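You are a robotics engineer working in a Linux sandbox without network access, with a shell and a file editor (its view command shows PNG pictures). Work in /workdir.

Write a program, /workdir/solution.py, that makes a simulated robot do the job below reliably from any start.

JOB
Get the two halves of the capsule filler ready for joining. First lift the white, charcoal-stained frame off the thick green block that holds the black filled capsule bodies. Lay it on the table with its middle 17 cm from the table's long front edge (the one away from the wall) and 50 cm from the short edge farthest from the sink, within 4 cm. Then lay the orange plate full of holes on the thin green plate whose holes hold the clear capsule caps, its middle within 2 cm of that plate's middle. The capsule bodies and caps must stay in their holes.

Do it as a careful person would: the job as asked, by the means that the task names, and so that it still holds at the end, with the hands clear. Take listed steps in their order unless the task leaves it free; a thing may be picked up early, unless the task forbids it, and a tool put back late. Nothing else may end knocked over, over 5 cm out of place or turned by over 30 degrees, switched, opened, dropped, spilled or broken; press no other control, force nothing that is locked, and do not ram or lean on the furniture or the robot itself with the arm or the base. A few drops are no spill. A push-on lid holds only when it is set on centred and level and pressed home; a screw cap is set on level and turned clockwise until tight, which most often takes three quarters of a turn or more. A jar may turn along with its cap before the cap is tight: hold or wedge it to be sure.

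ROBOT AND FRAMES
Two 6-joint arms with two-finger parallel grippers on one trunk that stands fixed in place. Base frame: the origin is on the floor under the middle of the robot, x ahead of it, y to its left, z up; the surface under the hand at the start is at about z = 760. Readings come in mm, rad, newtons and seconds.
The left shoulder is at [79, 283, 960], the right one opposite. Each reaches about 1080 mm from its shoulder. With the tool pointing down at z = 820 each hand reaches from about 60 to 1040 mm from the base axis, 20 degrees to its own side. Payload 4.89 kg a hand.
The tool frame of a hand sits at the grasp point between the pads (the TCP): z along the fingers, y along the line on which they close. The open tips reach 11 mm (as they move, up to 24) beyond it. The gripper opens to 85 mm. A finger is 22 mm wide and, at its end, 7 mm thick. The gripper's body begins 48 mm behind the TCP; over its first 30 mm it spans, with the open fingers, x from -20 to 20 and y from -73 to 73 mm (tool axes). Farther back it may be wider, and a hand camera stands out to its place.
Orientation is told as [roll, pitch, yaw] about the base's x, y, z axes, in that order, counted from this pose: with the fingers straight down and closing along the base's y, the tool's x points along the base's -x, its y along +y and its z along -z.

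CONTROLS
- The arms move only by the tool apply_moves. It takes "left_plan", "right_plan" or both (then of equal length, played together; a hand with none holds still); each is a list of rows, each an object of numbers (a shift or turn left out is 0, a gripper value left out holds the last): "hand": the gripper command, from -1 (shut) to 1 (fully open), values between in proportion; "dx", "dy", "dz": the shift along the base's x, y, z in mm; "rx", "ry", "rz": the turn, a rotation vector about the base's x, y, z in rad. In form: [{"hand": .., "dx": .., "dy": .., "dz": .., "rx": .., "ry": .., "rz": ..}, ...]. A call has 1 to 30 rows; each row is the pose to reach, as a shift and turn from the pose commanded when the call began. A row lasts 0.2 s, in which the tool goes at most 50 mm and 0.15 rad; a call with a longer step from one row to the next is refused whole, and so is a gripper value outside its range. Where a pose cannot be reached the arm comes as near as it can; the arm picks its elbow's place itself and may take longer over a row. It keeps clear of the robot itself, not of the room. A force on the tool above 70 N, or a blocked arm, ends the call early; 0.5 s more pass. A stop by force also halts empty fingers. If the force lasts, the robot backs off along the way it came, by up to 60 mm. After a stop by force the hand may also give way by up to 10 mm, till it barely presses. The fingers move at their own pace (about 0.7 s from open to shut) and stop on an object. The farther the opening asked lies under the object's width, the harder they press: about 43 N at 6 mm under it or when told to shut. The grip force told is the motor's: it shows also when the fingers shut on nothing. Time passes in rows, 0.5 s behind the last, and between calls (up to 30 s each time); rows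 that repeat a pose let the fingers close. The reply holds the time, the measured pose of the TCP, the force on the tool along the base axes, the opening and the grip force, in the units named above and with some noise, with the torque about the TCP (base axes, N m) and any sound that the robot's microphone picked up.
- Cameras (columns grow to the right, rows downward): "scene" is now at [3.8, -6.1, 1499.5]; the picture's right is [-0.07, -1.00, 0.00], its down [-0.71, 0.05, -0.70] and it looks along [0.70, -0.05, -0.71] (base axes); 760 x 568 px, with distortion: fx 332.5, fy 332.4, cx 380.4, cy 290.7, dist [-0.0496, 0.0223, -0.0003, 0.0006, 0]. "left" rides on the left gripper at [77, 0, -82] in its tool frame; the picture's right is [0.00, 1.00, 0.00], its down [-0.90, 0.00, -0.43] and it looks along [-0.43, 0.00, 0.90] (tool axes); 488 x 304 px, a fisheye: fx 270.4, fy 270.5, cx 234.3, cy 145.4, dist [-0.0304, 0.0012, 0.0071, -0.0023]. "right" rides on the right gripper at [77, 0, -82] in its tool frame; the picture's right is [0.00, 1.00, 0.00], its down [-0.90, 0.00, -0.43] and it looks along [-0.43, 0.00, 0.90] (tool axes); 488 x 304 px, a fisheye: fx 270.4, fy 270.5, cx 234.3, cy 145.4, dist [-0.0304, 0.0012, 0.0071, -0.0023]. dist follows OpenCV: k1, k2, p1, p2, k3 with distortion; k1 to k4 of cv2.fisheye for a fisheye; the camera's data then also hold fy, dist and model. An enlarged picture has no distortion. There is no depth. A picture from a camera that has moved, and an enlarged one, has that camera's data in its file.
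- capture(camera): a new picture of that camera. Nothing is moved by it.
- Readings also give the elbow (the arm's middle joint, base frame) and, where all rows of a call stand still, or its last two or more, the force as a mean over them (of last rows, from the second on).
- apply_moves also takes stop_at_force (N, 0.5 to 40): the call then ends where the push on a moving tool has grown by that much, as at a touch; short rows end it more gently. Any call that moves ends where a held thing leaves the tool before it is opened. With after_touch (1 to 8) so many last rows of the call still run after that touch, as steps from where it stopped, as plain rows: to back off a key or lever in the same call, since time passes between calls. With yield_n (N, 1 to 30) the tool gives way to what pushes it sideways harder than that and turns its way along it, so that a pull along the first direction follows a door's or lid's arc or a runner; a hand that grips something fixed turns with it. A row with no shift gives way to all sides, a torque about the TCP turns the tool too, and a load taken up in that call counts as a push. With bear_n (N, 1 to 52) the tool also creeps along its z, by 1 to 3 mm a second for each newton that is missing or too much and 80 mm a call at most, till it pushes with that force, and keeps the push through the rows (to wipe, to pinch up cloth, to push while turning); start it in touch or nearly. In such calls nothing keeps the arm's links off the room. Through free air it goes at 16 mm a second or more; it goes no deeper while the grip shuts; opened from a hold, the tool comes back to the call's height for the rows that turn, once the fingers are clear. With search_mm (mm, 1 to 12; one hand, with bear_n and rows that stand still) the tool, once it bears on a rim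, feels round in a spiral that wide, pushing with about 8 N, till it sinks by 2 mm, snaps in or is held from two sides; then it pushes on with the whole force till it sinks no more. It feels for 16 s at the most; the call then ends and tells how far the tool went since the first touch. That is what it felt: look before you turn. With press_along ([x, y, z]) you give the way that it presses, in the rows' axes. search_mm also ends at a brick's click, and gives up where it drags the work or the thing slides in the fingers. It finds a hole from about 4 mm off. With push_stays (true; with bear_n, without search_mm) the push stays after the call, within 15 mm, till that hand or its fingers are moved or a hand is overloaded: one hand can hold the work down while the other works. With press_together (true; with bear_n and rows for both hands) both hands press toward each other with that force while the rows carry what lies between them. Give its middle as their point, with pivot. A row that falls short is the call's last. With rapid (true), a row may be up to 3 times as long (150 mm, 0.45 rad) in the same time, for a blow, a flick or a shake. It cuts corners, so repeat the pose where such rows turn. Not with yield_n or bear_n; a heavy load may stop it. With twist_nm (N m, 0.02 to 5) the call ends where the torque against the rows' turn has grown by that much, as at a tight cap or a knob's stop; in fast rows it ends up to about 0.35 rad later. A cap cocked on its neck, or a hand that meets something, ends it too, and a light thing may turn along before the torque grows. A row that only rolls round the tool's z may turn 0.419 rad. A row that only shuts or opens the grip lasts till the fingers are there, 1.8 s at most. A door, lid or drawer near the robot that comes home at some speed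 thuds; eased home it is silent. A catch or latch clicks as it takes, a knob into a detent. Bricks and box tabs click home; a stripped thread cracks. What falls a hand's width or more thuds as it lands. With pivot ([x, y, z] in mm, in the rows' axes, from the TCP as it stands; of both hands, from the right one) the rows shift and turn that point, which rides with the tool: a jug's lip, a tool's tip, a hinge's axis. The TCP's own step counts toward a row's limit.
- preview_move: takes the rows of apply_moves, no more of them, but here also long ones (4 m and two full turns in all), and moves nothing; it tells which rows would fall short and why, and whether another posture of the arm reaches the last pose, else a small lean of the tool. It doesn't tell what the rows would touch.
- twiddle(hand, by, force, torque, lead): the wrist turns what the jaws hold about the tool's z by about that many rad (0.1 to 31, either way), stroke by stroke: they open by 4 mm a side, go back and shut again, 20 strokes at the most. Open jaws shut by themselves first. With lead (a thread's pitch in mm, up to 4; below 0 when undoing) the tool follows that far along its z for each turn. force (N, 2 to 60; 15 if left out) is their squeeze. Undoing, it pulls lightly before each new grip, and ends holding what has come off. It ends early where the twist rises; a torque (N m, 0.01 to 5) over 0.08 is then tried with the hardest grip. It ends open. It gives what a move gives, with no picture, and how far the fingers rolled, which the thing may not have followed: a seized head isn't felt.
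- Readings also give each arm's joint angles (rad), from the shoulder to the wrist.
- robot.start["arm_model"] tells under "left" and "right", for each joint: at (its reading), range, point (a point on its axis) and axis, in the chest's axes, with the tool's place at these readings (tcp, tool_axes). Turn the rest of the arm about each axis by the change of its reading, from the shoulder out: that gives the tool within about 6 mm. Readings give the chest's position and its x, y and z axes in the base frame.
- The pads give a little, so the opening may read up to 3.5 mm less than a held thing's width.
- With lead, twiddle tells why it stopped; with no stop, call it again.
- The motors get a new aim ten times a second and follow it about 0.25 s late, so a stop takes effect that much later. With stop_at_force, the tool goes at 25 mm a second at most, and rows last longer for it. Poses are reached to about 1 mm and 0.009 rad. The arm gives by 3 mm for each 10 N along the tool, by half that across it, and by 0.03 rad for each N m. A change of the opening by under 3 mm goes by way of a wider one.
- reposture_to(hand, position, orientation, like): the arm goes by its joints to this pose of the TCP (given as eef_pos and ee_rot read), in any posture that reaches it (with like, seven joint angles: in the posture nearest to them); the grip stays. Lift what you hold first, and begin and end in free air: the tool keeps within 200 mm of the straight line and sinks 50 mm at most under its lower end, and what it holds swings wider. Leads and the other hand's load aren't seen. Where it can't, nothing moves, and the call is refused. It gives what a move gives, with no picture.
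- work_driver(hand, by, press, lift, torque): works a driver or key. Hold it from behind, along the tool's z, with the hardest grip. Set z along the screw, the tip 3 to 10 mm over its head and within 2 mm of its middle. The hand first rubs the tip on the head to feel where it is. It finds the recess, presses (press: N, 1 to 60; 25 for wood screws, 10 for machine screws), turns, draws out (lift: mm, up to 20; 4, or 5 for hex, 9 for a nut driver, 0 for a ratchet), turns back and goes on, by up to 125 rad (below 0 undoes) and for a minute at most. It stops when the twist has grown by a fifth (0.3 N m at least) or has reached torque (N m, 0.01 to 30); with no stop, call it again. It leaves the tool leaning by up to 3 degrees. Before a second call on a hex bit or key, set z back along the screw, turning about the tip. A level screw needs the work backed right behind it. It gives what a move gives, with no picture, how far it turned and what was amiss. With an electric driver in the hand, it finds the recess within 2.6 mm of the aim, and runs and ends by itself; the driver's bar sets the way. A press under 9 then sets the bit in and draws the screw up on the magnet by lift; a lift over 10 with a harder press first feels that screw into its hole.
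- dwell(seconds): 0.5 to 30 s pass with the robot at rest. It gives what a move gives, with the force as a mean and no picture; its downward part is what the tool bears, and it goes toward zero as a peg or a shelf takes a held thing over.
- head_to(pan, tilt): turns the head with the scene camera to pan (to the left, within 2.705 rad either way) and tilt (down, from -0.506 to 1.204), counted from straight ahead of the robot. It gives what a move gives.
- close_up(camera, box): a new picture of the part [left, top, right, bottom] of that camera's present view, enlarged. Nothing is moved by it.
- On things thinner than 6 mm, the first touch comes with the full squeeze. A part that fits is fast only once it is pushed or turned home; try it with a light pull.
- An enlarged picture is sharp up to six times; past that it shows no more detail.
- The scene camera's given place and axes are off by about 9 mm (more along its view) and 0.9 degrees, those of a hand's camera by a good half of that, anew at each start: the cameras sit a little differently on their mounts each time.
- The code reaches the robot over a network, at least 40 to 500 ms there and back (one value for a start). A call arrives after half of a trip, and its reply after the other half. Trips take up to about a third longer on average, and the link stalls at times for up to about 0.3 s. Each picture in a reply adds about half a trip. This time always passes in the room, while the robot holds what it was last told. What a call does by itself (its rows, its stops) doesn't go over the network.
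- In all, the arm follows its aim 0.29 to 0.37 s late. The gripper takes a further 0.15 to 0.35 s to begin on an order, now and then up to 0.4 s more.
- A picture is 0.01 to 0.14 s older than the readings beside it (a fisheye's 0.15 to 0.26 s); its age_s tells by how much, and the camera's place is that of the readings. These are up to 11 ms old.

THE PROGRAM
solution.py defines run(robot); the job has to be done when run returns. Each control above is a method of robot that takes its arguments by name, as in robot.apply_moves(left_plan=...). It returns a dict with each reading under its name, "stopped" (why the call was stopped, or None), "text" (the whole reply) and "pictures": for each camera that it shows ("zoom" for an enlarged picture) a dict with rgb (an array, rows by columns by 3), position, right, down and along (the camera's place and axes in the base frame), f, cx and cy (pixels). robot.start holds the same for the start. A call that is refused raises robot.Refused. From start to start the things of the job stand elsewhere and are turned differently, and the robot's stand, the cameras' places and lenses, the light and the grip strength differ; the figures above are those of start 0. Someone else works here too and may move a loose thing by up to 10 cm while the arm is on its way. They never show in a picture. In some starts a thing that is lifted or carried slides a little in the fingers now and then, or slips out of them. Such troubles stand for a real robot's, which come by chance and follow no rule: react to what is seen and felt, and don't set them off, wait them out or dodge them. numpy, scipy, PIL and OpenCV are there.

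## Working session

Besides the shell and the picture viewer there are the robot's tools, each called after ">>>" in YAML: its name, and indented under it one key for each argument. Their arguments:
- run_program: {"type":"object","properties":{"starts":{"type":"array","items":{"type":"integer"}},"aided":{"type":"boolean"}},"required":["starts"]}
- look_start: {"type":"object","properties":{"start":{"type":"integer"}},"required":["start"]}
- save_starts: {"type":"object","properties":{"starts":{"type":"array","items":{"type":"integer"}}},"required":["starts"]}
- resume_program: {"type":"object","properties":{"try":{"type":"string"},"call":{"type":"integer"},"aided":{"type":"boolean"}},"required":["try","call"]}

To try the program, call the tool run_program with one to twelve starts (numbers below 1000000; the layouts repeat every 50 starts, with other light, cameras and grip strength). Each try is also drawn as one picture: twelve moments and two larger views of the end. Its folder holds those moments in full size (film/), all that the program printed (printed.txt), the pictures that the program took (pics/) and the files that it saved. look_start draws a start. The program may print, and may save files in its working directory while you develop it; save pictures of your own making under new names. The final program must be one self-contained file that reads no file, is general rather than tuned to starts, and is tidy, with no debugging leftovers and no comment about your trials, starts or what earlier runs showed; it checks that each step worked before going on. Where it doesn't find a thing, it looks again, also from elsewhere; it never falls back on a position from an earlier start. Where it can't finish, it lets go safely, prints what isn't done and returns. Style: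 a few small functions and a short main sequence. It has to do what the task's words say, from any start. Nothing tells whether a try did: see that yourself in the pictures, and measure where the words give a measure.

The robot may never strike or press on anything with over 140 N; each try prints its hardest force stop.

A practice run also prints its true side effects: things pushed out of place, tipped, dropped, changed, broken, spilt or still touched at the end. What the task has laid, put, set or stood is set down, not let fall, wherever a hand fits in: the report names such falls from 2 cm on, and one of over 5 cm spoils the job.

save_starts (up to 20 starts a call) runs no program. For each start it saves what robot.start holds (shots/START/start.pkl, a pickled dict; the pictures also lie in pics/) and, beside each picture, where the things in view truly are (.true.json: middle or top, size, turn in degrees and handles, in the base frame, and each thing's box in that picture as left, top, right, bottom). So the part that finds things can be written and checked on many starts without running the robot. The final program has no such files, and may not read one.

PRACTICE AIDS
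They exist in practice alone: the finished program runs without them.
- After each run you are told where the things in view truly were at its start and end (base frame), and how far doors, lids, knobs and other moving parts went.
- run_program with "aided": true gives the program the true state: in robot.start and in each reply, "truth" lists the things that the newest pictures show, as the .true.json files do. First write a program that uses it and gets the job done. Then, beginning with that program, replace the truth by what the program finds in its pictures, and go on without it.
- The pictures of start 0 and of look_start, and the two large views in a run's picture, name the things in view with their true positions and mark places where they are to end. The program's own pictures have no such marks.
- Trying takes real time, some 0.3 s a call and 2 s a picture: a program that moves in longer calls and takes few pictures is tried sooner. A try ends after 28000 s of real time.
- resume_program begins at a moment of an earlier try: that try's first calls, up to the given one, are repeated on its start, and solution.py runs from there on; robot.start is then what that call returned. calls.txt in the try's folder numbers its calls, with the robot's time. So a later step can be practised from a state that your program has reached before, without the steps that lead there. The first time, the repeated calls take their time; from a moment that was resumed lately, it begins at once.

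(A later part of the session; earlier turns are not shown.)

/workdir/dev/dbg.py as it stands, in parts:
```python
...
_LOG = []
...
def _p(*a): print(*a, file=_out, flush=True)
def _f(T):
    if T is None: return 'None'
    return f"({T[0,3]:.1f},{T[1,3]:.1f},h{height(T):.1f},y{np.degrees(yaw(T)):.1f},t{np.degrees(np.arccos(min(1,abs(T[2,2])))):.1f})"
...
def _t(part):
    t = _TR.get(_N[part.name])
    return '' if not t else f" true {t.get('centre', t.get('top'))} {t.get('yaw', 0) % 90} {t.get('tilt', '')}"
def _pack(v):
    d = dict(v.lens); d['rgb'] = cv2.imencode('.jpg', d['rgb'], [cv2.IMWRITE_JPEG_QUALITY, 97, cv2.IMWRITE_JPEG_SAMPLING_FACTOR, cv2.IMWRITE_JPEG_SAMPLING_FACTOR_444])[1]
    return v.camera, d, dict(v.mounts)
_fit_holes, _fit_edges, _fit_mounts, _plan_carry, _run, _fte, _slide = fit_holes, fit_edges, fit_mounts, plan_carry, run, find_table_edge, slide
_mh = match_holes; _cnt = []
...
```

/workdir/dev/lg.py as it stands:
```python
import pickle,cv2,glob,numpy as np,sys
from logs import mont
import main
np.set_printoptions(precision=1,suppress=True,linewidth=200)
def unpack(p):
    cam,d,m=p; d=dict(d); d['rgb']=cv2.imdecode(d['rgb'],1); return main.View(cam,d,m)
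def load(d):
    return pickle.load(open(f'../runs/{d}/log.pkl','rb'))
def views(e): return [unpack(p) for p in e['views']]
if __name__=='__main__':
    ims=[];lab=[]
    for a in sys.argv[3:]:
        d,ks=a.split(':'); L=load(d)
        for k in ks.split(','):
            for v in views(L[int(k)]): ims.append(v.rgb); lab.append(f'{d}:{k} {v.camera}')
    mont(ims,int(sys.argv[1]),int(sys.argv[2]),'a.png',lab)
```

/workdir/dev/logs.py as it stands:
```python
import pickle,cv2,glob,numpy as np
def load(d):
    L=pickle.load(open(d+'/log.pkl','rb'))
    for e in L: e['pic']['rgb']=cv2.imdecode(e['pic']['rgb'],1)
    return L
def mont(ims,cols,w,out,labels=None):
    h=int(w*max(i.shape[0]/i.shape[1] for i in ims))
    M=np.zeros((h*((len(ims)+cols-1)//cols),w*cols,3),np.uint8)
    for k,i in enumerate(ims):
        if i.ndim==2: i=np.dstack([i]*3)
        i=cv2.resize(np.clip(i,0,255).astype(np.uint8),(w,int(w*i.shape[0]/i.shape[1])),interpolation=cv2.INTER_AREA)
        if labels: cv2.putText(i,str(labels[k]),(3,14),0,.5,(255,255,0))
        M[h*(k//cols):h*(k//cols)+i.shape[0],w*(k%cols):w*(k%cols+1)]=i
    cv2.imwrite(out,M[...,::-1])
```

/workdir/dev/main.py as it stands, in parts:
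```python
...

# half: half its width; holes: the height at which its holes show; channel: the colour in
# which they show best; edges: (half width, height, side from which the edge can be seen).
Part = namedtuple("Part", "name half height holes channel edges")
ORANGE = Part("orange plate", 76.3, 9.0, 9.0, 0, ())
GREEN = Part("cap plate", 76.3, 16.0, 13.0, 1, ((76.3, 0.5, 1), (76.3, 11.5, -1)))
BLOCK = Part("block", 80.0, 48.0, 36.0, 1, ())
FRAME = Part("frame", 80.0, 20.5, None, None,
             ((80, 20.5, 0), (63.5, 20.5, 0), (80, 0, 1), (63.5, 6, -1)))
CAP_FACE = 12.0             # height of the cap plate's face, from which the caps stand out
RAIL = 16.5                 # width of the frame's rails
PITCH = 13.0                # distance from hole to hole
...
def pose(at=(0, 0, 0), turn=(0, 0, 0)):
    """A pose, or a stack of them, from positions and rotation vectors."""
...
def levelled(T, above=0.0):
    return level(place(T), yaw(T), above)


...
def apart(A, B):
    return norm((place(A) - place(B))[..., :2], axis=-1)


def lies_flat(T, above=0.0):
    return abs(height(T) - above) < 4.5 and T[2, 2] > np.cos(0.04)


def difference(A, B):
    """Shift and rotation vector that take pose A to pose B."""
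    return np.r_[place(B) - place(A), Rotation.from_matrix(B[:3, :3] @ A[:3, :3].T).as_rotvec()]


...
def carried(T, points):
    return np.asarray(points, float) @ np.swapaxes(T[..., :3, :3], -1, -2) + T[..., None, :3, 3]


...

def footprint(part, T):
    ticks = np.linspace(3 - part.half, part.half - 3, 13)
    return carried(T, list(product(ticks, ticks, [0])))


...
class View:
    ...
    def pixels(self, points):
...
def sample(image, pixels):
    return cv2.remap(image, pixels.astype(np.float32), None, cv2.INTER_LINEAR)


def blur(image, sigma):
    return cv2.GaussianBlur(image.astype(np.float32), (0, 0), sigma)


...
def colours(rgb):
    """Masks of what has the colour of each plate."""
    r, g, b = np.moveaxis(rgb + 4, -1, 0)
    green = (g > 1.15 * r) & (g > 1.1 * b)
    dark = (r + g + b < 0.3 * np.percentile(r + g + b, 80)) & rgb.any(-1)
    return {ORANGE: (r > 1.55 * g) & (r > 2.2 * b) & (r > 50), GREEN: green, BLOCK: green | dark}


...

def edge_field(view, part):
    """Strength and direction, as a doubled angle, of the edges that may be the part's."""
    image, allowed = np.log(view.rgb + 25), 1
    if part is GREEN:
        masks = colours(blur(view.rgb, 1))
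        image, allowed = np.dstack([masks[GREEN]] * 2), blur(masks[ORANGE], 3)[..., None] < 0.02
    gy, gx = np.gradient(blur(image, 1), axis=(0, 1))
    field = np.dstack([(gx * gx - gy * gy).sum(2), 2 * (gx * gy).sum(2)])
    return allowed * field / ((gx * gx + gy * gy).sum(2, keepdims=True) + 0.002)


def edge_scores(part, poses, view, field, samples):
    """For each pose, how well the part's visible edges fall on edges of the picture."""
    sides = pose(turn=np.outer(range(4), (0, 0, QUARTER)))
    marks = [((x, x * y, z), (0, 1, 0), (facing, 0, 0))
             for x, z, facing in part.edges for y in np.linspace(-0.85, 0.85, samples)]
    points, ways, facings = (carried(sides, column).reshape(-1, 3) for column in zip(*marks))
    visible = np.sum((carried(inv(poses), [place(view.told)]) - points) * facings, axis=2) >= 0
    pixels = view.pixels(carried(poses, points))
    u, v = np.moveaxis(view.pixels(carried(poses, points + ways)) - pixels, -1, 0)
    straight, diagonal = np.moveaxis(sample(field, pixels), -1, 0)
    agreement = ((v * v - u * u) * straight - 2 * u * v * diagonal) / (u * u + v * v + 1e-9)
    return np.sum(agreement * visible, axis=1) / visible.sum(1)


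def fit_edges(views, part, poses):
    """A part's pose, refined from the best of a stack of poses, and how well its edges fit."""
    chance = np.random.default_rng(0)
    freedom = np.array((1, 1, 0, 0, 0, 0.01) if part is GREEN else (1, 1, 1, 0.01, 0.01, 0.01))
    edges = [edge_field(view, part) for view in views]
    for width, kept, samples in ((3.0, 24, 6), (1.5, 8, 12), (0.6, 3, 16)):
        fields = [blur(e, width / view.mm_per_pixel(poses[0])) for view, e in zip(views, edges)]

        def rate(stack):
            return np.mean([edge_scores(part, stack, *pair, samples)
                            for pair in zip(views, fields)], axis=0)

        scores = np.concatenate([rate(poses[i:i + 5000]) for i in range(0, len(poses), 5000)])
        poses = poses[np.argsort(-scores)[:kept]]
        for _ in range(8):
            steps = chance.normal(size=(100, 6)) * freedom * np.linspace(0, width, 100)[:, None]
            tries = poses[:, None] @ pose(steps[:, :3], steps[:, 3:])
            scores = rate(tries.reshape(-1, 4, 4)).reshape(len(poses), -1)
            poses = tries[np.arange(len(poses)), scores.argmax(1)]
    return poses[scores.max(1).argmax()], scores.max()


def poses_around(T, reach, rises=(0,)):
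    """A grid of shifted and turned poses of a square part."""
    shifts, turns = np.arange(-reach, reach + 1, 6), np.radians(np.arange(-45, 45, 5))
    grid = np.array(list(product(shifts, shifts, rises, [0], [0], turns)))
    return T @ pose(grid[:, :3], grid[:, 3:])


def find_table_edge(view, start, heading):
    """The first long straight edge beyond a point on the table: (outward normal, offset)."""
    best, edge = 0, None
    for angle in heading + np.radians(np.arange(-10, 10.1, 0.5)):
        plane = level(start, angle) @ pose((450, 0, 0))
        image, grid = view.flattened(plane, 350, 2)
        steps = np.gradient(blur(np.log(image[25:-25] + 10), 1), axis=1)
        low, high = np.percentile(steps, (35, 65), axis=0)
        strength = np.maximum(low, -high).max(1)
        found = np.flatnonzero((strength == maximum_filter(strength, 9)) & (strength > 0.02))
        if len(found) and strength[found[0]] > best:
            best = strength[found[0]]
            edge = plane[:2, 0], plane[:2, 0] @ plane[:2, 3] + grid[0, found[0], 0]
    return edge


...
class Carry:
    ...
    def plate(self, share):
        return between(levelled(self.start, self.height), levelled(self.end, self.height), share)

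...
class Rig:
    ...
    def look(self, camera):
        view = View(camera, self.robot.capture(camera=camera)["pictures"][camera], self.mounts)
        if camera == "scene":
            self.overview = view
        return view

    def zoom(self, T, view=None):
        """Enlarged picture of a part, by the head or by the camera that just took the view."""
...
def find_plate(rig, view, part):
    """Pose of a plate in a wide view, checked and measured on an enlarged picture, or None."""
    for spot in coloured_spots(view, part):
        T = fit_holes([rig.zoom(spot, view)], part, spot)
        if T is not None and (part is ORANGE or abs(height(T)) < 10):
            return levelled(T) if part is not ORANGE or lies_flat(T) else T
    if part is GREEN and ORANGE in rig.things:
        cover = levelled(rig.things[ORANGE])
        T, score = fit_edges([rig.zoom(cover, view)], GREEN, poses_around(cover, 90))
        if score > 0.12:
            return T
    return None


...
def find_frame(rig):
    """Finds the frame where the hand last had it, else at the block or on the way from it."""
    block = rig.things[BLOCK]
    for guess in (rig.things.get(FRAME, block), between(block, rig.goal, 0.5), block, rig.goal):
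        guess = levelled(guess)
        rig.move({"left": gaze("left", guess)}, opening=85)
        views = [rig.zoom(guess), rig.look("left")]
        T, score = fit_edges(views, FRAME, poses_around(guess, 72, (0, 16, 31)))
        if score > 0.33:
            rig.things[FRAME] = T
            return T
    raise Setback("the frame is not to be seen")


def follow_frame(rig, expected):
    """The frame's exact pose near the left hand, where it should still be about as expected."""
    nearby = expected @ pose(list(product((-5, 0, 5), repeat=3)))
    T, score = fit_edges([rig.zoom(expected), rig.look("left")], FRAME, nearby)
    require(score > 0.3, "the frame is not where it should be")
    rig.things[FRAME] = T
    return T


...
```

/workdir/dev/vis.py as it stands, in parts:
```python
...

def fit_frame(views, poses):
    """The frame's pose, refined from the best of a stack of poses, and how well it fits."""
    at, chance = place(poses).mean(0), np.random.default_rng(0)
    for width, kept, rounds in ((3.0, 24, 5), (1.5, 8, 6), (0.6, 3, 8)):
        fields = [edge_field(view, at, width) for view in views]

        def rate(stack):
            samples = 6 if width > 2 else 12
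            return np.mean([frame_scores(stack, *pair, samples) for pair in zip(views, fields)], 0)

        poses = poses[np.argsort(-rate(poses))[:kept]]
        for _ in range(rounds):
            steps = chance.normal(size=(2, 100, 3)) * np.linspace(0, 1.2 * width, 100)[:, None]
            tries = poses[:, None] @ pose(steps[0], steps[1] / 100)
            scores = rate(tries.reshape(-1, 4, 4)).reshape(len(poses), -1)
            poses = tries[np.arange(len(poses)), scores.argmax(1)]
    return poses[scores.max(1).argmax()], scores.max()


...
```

View /workdir/dev/a.png

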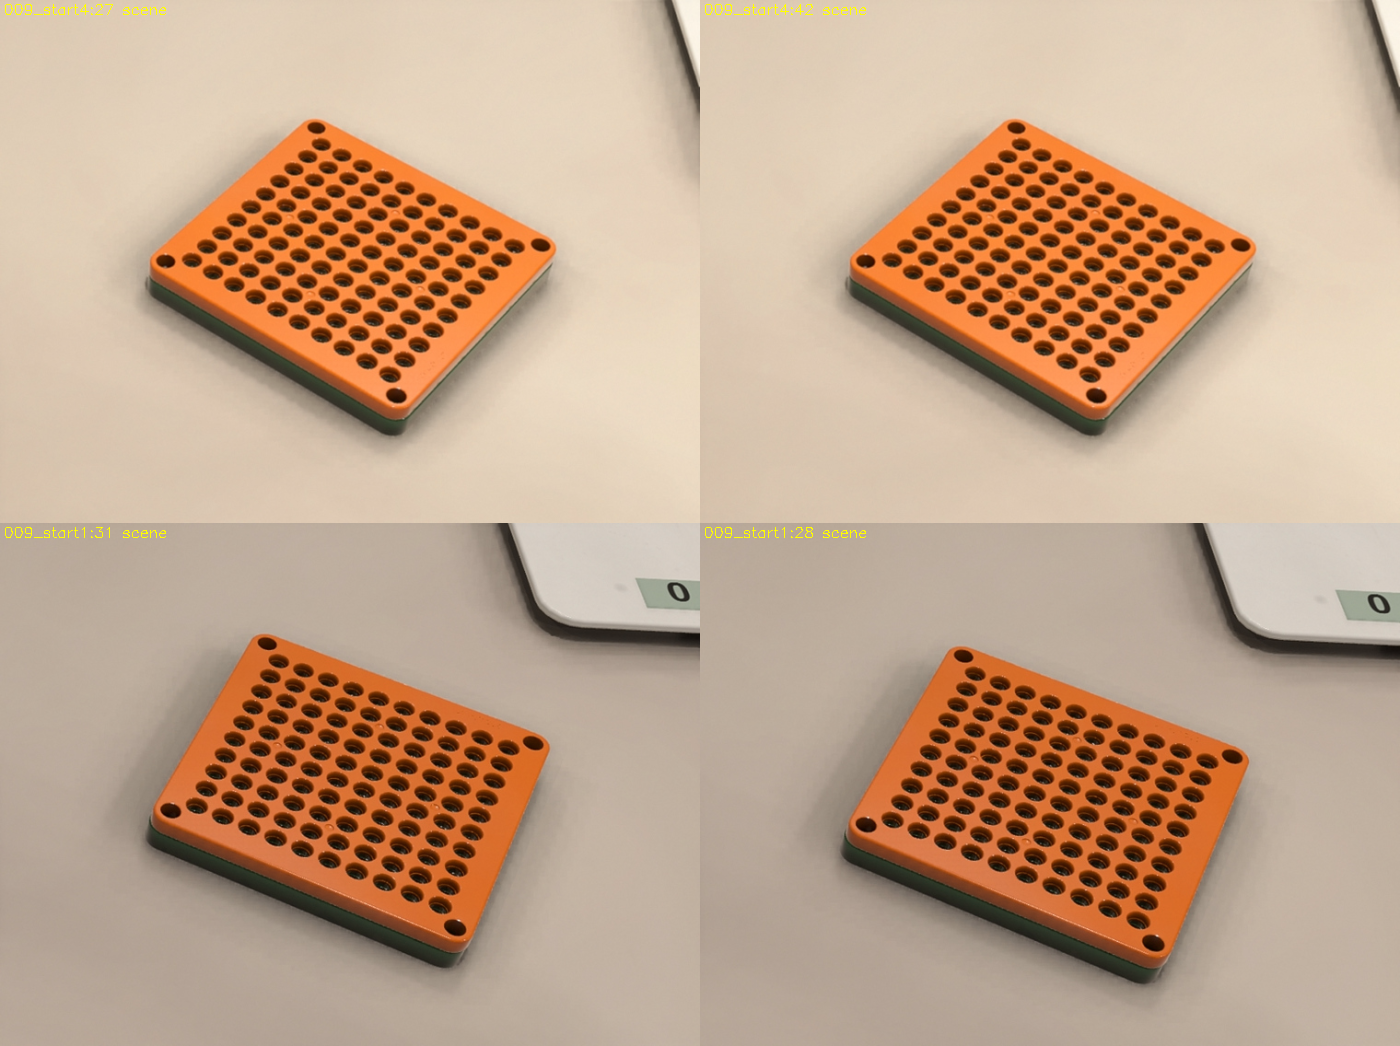

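```bash
cd /workdir/dev; python lg.py 3 560 009_start1:25,26 009_start4:22
```

```text
(no output)
```

View /workdir/dev/a.png

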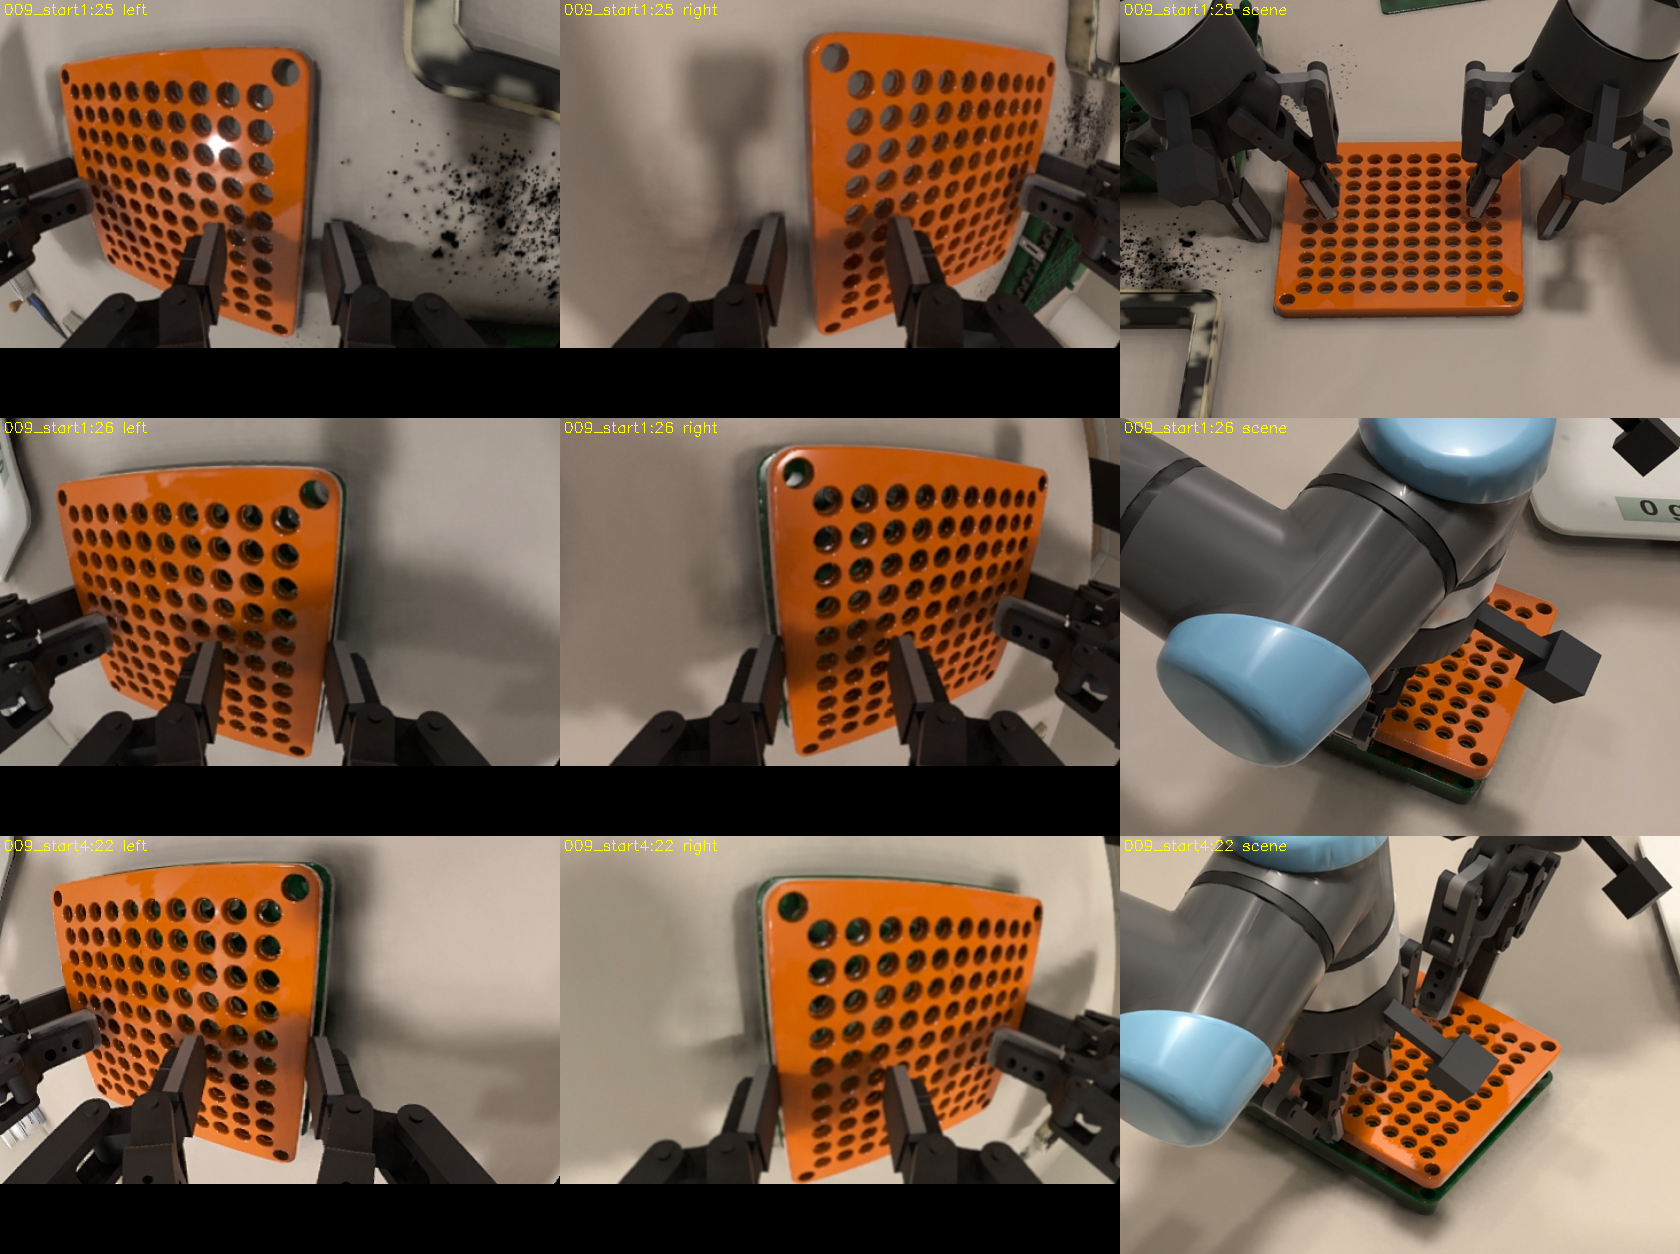

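```bash
cd /workdir/dev; cp main.py main_v1.py; python - <<'E'
s=open('main.py').read()
def rep(a,b,n=1):
    global s
    assert s.count(a)==n,(a,s.count(a)); s=s.replace(a,b)
rep('''# half: half its width; holes: the height at which its holes show; channel: the colour in
# which they show best; edges: (half width, height, side from which the edge can be seen).
Part = namedtuple("Part", "name half height holes channel edges")
ORANGE = Part("orange plate", 76.3, 9.0, 9.0, 0, ())
GREEN = Part("cap plate", 76.3, 16.0, 13.0, 1, ((76.3, 0.5, 1), (76.3, 11.5, -1)))
BLOCK = Part("block", 80.0, 48.0, 36.0, 1, ())
FRAME = Part("frame", 80.0, 20.5, None, None,
             ((80, 20.5, 0), (63.5, 20.5, 0), (80, 0, 1), (63.5, 6, -1)))
''','''# half: half its width; holes: the height at which its holes show; channel: the colour in
# which they show best.
Part = namedtuple("Part", "name half height holes channel")
ORANGE = Part("orange plate", 76.3, 9.0, 9.0, 0)
GREEN = Part("cap plate", 76.3, 16.0, 13.0, 1)
BLOCK = Part("block", 80.0, 48.0, 36.0, 1)
FRAME = Part("frame", 80.0, 20.5, None, None)
# Half width, height and the side from which the edge can be seen (1 outside, -1 inside).
FRAME_EDGES = (80, 20.5, 0), (63.5, 20.5, 0), (80, 0, 1), (63.5, 6, -1)
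''')
rep('''def edge_field(view, part):
    """Strength and direction, as a doubled angle, of the edges that may be the part's."""
    image, allowed = np.log(view.rgb + 25), 1
    if part is GREEN:
        masks = colours(blur(view.rgb, 1))
        image, allowed = np.dstack([masks[GREEN]] * 2), blur(masks[ORANGE], 3)[..., None] < 0.02
    gy, gx = np.gradient(blur(image, 1), axis=(0, 1))
    field = np.dstack([(gx * gx - gy * gy).sum(2), 2 * (gx * gy).sum(2)])
    return allowed * field /''','''def edge_field(view):
    """Strength and direction, as a doubled angle, of a picture's edges."""
    gy, gx = np.gradient(blur(np.log(view.rgb + 25), 1), axis=(0, 1))
    field = np.dstack([(gx * gx - gy * gy).sum(2), 2 * (gx * gy).sum(2)])
    return field /''')
rep('''def edge_scores(part, poses, view, field, samples):
    """For each pose, how well the part's visible''','''def edge_scores(poses, view, field, samples):
    """For each pose, how well the frame's visible''')
rep('in part.edges for y','in FRAME_EDGES for y')
rep('''def fit_edges(views, part, poses):
    """A part's pose, refined from the best of a stack of poses, and how well its edges fit."""
    chance = np.random.default_rng(0)
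    freedom = np.array((1, 1, 0, 0, 0, 0.01) if part is GREEN else (1, 1, 1, 0.01, 0.01, 0.01))
    edges = [edge_field(view, part) for view in views]
''','''def fit_frame(views, poses):
    """The frame's pose, refined from the best of a stack of poses, and how well its edges fit."""
    chance, freedom = np.random.default_rng(0), np.repeat((1, 0.01), 3)
    edges = [edge_field(view) for view in views]
''')
rep('''            return np.mean([edge_scores(part, stack, *pair, samples)
                            for pair in zip(views, fields)], axis=0)
''','''            return np.mean([edge_scores(stack, *pair, samples) for pair in zip(views, fields)], 0)
''')
rep('''def find_table_edge(''','''def fit_covered(views, cover, guess):
    """Rough pose of the cap plate, from the green and the bare table round the orange plate."""
    poses = poses_around(guess, 108)
    body = np.vstack([footprint(GREEN, pose((0, 0, z))) for z in (0, CAP_FACE)])
    outline = np.vstack([footprint(ORANGE, cover @ pose((0, 0, z)), 0) for z in (0, ORANGE.height)])
    scores = -0.1 * norm(carried(poses, body[:1]) - carried(guess, body[:1]), axis=(1, 2))
    scores -= 0.1 * apart(poses, guess)
    for view in views:
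        light = blur(view.rgb.sum(2), 1)
        bare = light > 0.6 * np.percentile(light, 80)
        evidence = np.where(colours(blur(view.rgb, 1))[GREEN], 1, -2 * bare).astype(np.float32)
        cv2.fillConvexPoly(evidence, cv2.convexHull(view.pixels(outline).astype(np.int32)), 0)
        scores += np.concatenate([sample(evidence, view.pixels(carried(stack, body))).sum(1)
                                  for stack in np.array_split(poses, 20)])
    return poses[scores.argmax()]


def find_table_edge(''')
rep('''def footprint(part, T):
    ticks = np.linspace(3 - part.half, part.half - 3, 13)''','''def footprint(part, T, inset=3):
    ticks = np.linspace(inset - part.half, part.half - inset, 13)''')
rep('''    if part is GREEN and ORANGE in rig.things:
        cover = levelled(rig.things[ORANGE])
        T, score = fit_edges([rig.zoom(cover, view)], GREEN, poses_around(cover, 90))
        if score > 0.12:
            return T
    return None
''','''    cover = rig.things.get(ORANGE)
    if part is GREEN and cover is not None and not lies_flat(cover):
        return fit_covered([rig.zoom(cover, view)], cover, levelled(cover))
    return None
''')
rep('fit_edges(views, FRAME, poses_around','fit_frame(views, poses_around')
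rep('fit_edges([rig.zoom(expected), rig.look("left")], FRAME, nearby)','fit_frame([rig.zoom(expected), rig.look("left")], nearby)')
open('main.py','w').write(s)

s=open('dbg.py').read()
rep('_fit_edges, _fit_mounts','_fit_frame, _fit_mounts'); rep('fit_holes, fit_edges,','fit_holes, fit_frame,')
rep('''def fit_edges(views, part, poses):
    t = time.process_time(); T, s = _fit_edges(views, part, poses)''','''_fit_covered = fit_covered
def fit_covered(views, cover, guess):
    t = time.process_time(); T = _fit_covered(views, cover, guess)
    _p(len(_LOG), 'covered', _f(guess), '->', _f(T), f'{time.process_time()-t:.1f}s', _t(GREEN))
    _LOG.append(dict(kind='covered', views=[_pack(v) for v in views], cover=cover, guess=guess, T=T, truth=dict(_TR)))
    return T
def fit_frame(views, poses):
    part = FRAME
    t = time.process_time(); T, s = _fit_frame(views, poses)''')
open('dbg.py','w').write(s)
E
cat > t3.py <<'E'
from lg import *
from main import *
import time
for d,k,kc in (('009_start4',27,24),('009_start4',42,24),('009_start1',31,28),('009_start1',26,26),('009_start1',27,27),('009_start4',22,22),('009_start4',23,23)):
    L=load(d); c=L[kc]['T']; t=time.time()
    T=fit_covered(views(L[k]),c,levelled(c)); print(d,k,difference(levelled(c),T)*(1,1,1,57,57,57),time.time()-t)
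E
python t3.py; cd ..; cat dev/main.py dev/dbg.py > solution.py
```

```text
009_start4 27 [8.5 0.5 0.  0.  0.  0. ] 0.3892364501953125
009_start4 42 [8.5 0.5 0.  0.  0.  0. ] 0.3786602020263672
009_start1 31 [ 5.1 -3.1  0.   0.   0.   0. ] 0.3852245807647705
009_start1 26 [0. 0. 0. 0. 0. 0.] 1.5098423957824707
009_start1 27 [3.1 5.1 0.  0.  0.  0. ] 1.5684103965759277
009_start4 22 [0. 0. 0. 0. 0. 0.] 1.6516997814178467
009_start4 23 [-0.5  8.5  0.   0.   0.   5. ] 1.648709774017334
```

```bash
cd /workdir/dev; cat > ed.py <<'E'
class F:
    def __init__(s,n='main.py'): s.n=n; s.s=open(n).read()
    def rep(s,a,b,n=1):
        assert s.s.count(a)==n,(a,s.s.count(a)); s.s=s.s.replace(a,b)
    def cut(s,a,b,new):
        i=s.s.index(a); j=s.s.index(b,i); s.s=s.s[:i]+new+s.s[j:]
    def save(s): open(s.n,'w').write(s.s)
E
python - <<'E'
from ed import F
f=F()
f.rep('footprint(GREEN, pose((0, 0, z))) for z in (0, CAP_FACE)])','footprint(GREEN, pose(), 8), footprint(GREEN, pose((0, 0, CAP_FACE)), 4)])')
f.save()
E
python t3.py; cd ..; cat dev/main.py dev/dbg.py > solution.py
```

```text
009_start4 27 [0. 0. 0. 0. 0. 5.] 0.40987157821655273
009_start4 42 [0. 0. 0. 0. 0. 5.] 0.40302085876464844
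009_start1 31 [-5.1  3.1  0.   0.   0.   0. ] 0.3915524482727051
009_start1 26 [ 5.1 -3.1  0.   0.   0.  -5. ] 1.7474775314331055
009_start1 27 [3.1 5.1 0.  0.  0.  0. ] 1.6480307579040527
009_start4 22 [-4.5  4.   0.   0.   0.   0. ] 1.5417859554290771
009_start4 23 [-4.5  4.   0.   0.   0.   5. ] 1.5549309253692627
```

>>> run_program:
  starts: [0,2,6,8,9,10,12,15]
  aided: true

```text
start 0: the program ran to its end; ended at 135 s after 99 calls; force stops 0; side effects: none; picture: runs/010_start0/film.png
truly, at the start (base frame, mm): powder guard frame middle [910.0, 250.0, 802.0], turned -90.0 degrees; work table top [930.0, -50.0, 760.0], turned -90.0 degrees; middle plate middle [893.0, 15.0, 764.0], turned -132.0 degrees; capping plate face top [693.0, -268.0, 772.0], turned -68.0 degrees; capping plate middle [693.0, -268.0, 766.0], turned -68.0 degrees; sprung hole plate middle [910.0, 250.0, 793.0], slid to -0.0 (shut 0.0, open 14.0)
truly, at the end (base frame, mm): powder guard frame middle [648.0, 247.0, 770.0], turned -91.0 degrees; work table top [930.0, -50.0, 760.0], turned -90.0 degrees; middle plate middle [693.0, -268.0, 776.0], turned -158.0 degrees; capping plate face top [693.0, -268.0, 772.0], turned -68.0 degrees
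truly, parts that move: sprung hole plate slides from 0 (shut) to 14 (open) mm: -0 at the start, -0 to -0 on the way, -0 at the end; pill box's Monday lid turns from 0 (shut) to 125 (open) degrees: -0 at the start, -0 to -0 on the way, -0 at the end; pill box's Tuesday lid turns from 0 (shut) to 125 (open) degrees: -0 at the start, -0 to -0 on the way, -0 at the end; pill box's Wednesday lid turns from 0 (shut) to 125 (open) degrees: -0 at the start, -0 to -0 on the way, -0 at the end
Done: the frame lies in its place and the orange plate on the cap plate.

start 2: the program ran to its end; ended at 193 s after 113 calls; force stops 0; side effects: none; picture: runs/010_start2/film.png
truly, at the start (base frame, mm): powder guard frame middle [910.0, 250.0, 802.0], turned -90.0 degrees; work table top [930.0, -50.0, 760.0], turned -90.0 degrees; middle plate middle [683.0, 16.0, 764.0], turned 87.0 degrees; capping plate face top [925.0, -312.0, 772.0], turned -75.0 degrees; sprung hole plate middle [910.0, 250.0, 793.0], slid to -0.0 (shut 0.0, open 14.0); body plate middle [910.0, 250.0, 784.0], turned -90.0 degrees
truly, at the end (base frame, mm): powder guard frame middle [650.0, 247.0, 770.0], turned -90.0 degrees; work table top [930.0, -50.0, 760.0], turned -90.0 degrees; middle plate middle [900.0, -300.0, 776.0], turned 106.0 degrees; capping plate face top [901.0, -300.0, 772.0], turned -75.0 degrees
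truly, parts that move: sprung hole plate slides from 0 (shut) to 14 (open) mm: -0 at the start, -0 to -0 on the way, -0 at the end; kitchen scale tare button slides from 0 (shut) to 2 (open) mm: -0 at the start, -0 to -0 on the way, -0 at the end
slid cap plate [-25.4  11.8   0. ]
Done: the frame lies in its place and the orange plate on the cap plate.

start 6: the program ran to its end; ended at 238 s after 144 calls; force stops 0; side effects: none; picture: runs/010_start6/film.png
truly, at the start (base frame, mm): powder guard frame middle [860.0, 200.0, 802.0], turned -90.0 degrees; work table top [880.0, -100.0, 760.0], turned -90.0 degrees; middle plate middle [866.0, -4.0, 764.0], turned -7.0 degrees; capping plate face top [810.0, -383.0, 772.0], turned 113.0 degrees; capping plate middle [810.0, -383.0, 766.0], turned 113.0 degrees; sprung hole plate middle [860.0, 200.0, 793.0], slid to -0.0 (shut 0.0, open 14.0); body plate middle [860.0, 200.0, 784.0], turned -90.0 degrees
truly, at the end (base frame, mm): powder guard frame middle [599.0, 199.0, 770.0], turned -90.0 degrees; work table top [880.0, -100.0, 760.0], turned -90.0 degrees; middle plate middle [810.0, -383.0, 776.0], turned 23.0 degrees; capping plate face top [810.0, -383.0, 772.0], turned 113.0 degrees
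truly, parts that move: sprung hole plate slides from 0 (shut) to 14 (open) mm: -0 at the start, -0 to -0 on the way, -0 at the end; kitchen scale tare button slides from 0 (shut) to 2 (open) mm: -0 at the start, -0 to -0 on the way, -0 at the end; pill box's Tuesday lid turns from 0 (shut) to 125 (open) degrees: -0 at the start, -0 to -0 on the way, -0 at the end; pill box's Wednesday lid turns from 0 (shut) to 125 (open) degrees: -0 at the start, -0 to -0 on the way, -0 at the end; pill box's Monday lid turns from 0 (shut) to 125 (open) degrees: -0 at the start, -0 to -0 on the way, -0 at the end; pill box's Thursday lid turns from 0 (shut) to 125 (open) degrees: -0 at the start, -0 to -0 on the way, -0 at the end; pill box's Friday lid turns from 0 (shut) to 125 (open) degrees: -0 at the start, -0 to -0 on the way, -0 at the end; pill box's Saturday lid turns from 0 (shut) to 125 (open) degrees: -0 at the start, -0 to -0 on the way, -0 at the end
lay_frame: the frame slipped out
slid orange plate [ -9.6 -11.5   0. ]
slid orange plate [-32.1 -38.3   0. ]
Done: the frame lies in its place and the orange plate on the cap plate.

start 8: the program ran to its end; ended at 144 s after 111 calls; force stops 0; side effects: none; picture: runs/010_start8/film.png
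truly, at the start (base frame, mm): powder guard frame middle [910.0, 250.0, 802.0], turned -90.0 degrees; work table top [930.0, -50.0, 760.0], turned -90.0 degrees; middle plate middle [955.0, -105.0, 764.0], turned -165.0 degrees; capping plate face top [677.0, -102.0, 772.0], turned 67.0 degrees; capping plate middle [677.0, -102.0, 766.0], turned 67.0 degrees
truly, at the end (base frame, mm): powder guard frame middle [651.0, 246.0, 770.0], turned -89.0 degrees; work table top [930.0, -50.0, 760.0], turned -90.0 degrees; middle plate middle [677.0, -102.0, 776.0], turned 157.0 degrees; capping plate face top [677.0, -102.0, 772.0], turned 67.0 degrees
truly, parts that move: sprung hole plate slides from 0 (shut) to 14 (open) mm: -0 at the start, -0 to -0 on the way, -0 at the end
stack_plates: a hand met something on its way down
Done: the frame lies in its place and the orange plate on the cap plate.

start 9: the program ran to its end; ended at 158 s after 98 calls; force stops 0; side effects: none; picture: runs/010_start9/film.png
truly, at the start (base frame, mm): powder guard frame middle [910.0, 250.0, 802.0], turned -90.0 degrees; work table top [930.0, -50.0, 760.0], turned -90.0 degrees; middle plate middle [732.0, 47.0, 764.0], turned -139.0 degrees; capping plate face top [786.0, -313.0, 772.0], turned -8.0 degrees; capping plate middle [786.0, -313.0, 766.0], turned -8.0 degrees
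truly, at the end (base frame, mm): powder guard frame middle [649.0, 249.0, 770.0], turned -89.0 degrees; work table top [930.0, -50.0, 760.0], turned -90.0 degrees; middle plate middle [786.0, -314.0, 776.0], turned -98.0 degrees; capping plate face top [786.0, -314.0, 772.0], turned -8.0 degrees
truly, parts that move: sprung hole plate slides from 0 (shut) to 14 (open) mm: -0 at the start, -0 to -0 on the way, -0 at the end; pill box's Monday lid turns from 0 (shut) to 125 (open) degrees: -0 at the start, -0 to -0 on the way, -0 at the end; pill box's Tuesday lid turns from 0 (shut) to 125 (open) degrees: -0 at the start, -0 to -0 on the way, -0 at the end; pill box's Wednesday lid turns from 0 (shut) to 125 (open) degrees: -0 at the start, -0 to -0 on the way, -0 at the end; pill box's Thursday lid turns from 0 (shut) to 125 (open) degrees: -0 at the start, -0 to -0 on the way, -0 at the end; pill box's Friday lid turns from 0 (shut) to 125 (open) degrees: -0 at the start, -0 to -0 on the way, -0 at the end; pill box's Saturday lid turns from 0 (shut) to 125 (open) degrees: -0 at the start, -0 to -0 on the way, -0 at the end; kitchen scale tare button slides from 0 (shut) to 2 (open) mm: -0 at the start, -0 to -0 on the way, -0 at the end
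Done: the frame lies in its place and the orange plate on the cap plate.

start 10: the program ran to its end; ended at 142 s after 97 calls; force stops 0; side effects: none; picture: runs/010_start10/film.png
truly, at the start (base frame, mm): powder guard frame middle [860.0, 200.0, 802.0], turned -90.0 degrees; work table top [880.0, -100.0, 760.0], turned -90.0 degrees; middle plate middle [646.0, -50.0, 764.0], turned -104.0 degrees; capping plate face top [703.0, -401.0, 772.0], turned -34.0 degrees; capping plate middle [703.0, -401.0, 766.0], turned -34.0 degrees
truly, at the end (base frame, mm): powder guard frame middle [601.0, 197.0, 770.0], turned -90.0 degrees; work table top [880.0, -100.0, 760.0], turned -90.0 degrees; middle plate middle [702.0, -400.0, 776.0], turned -124.0 degrees; capping plate face top [702.0, -400.0, 772.0], turned -34.0 degrees; capping plate middle [702.0, -400.0, 766.0], turned -34.0 degrees
truly, parts that move: sprung hole plate slides from 0 (shut) to 14 (open) mm: -0 at the start, -0 to -0 on the way, -0 at the end; kitchen scale tare button slides from 0 (shut) to 2 (open) mm: -0 at the start, -0 to -0 on the way, -0 at the end; pill box's Monday lid turns from 0 (shut) to 125 (open) degrees: -0 at the start, -0 to -0 on the way, -0 at the end; pill box's Tuesday lid turns from 0 (shut) to 125 (open) degrees: -0 at the start, -0 to -0 on the way, -0 at the end; pill box's Wednesday lid turns from 0 (shut) to 125 (open) degrees: -0 at the start, -0 to -0 on the way, -0 at the end; pill box's Thursday lid turns from 0 (shut) to 125 (open) degrees: -0 at the start, -0 to -0 on the way, -0 at the end; pill box's Friday lid turns from 0 (shut) to 125 (open) degrees: -0 at the start, -0 to -0 on the way, -0 at the end; pill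 box's Saturday lid turns from 0 (shut) to 125 (open) degrees: -0 at the start, -0 to -0 on the way, -0 at the end
Done: the frame lies in its place and the orange plate on the cap plate.

start 12: the program ran to its end; ended at 150 s after 119 calls; force stops 0; side effects: none; picture: runs/010_start12/film.png
truly, at the start (base frame, mm): powder guard frame middle [860.0, 300.0, 802.0], turned -90.0 degrees; work table top [880.0, 0.0, 760.0], turned -90.0 degrees; middle plate middle [673.0, 32.0, 764.0], turned -92.0 degrees; capping plate face top [889.0, -124.0, 772.0], turned 147.0 degrees; capping plate middle [889.0, -124.0, 766.0], turned 147.0 degrees; sprung hole plate middle [860.0, 300.0, 793.0], slid to -0.0 (shut 0.0, open 14.0); body plate middle [860.0, 300.0, 784.0], turned -90.0 degrees
truly, at the end (base frame, mm): powder guard frame middle [601.0, 299.0, 770.0], turned -90.0 degrees; work table top [880.0, 0.0, 760.0], turned -90.0 degrees; middle plate middle [888.0, -125.0, 776.0], turned -124.0 degrees; capping plate face top [889.0, -124.0, 772.0], turned 147.0 degrees; pill box's Monday lid middle [772.0, -704.0, 784.0], turned to -0.0 degrees (shut 0.0, open 125.0)
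truly, parts that move: sprung hole plate slides from 0 (shut) to 14 (open) mm: -0 at the start, -0 to -0 on the way, -0 at the end; pill box's Monday lid turns from 0 (shut) to 125 (open) degrees: -0 at the start, -0 to -0 on the way, -0 at the end
lay_frame: the frame slipped out
Done: the frame lies in its place and the orange plate on the cap plate.

start 15: the program ran to its end; ended at 216 s after 144 calls; force stops 0; side effects: none; picture: runs/010_start15/film.png
truly, at the start (base frame, mm): powder guard frame middle [910.0, 250.0, 802.0], turned -90.0 degrees; work table top [930.0, -50.0, 760.0], turned -90.0 degrees; middle plate middle [725.0, 51.0, 764.0], turned 75.0 degrees; capping plate face top [928.0, -298.0, 772.0], turned -32.0 degrees; sprung hole plate middle [910.0, 250.0, 793.0], slid to -0.0 (shut 0.0, open 14.0); body plate middle [910.0, 250.0, 784.0], turned -90.0 degrees; capping plate middle [928.0, -298.0, 766.0], turned -32.0 degrees
truly, at the end (base frame, mm): powder guard frame middle [650.0, 248.0, 770.0], turned -92.0 degrees; work table top [930.0, -50.0, 760.0], turned -90.0 degrees; middle plate middle [886.0, -279.0, 776.0], turned 58.0 degrees; capping plate face top [885.0, -279.0, 772.0], turned -32.0 degrees
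truly, parts that move: sprung hole plate slides from 0 (shut) to 14 (open) mm: -0 at the start, -0 to -0 on the way, -0 at the end; pill box's Thursday lid turns from 0 (shut) to 125 (open) degrees: -0 at the start, -0 to -0 on the way, -0 at the end
slid cap plate [-45.3  21.1   0. ]
stack_plates: a hand met something on its way down
slid orange plate [ 45.3 -21.1   0. ]
Done: the frame lies in its place and the orange plate on the cap plate.
```

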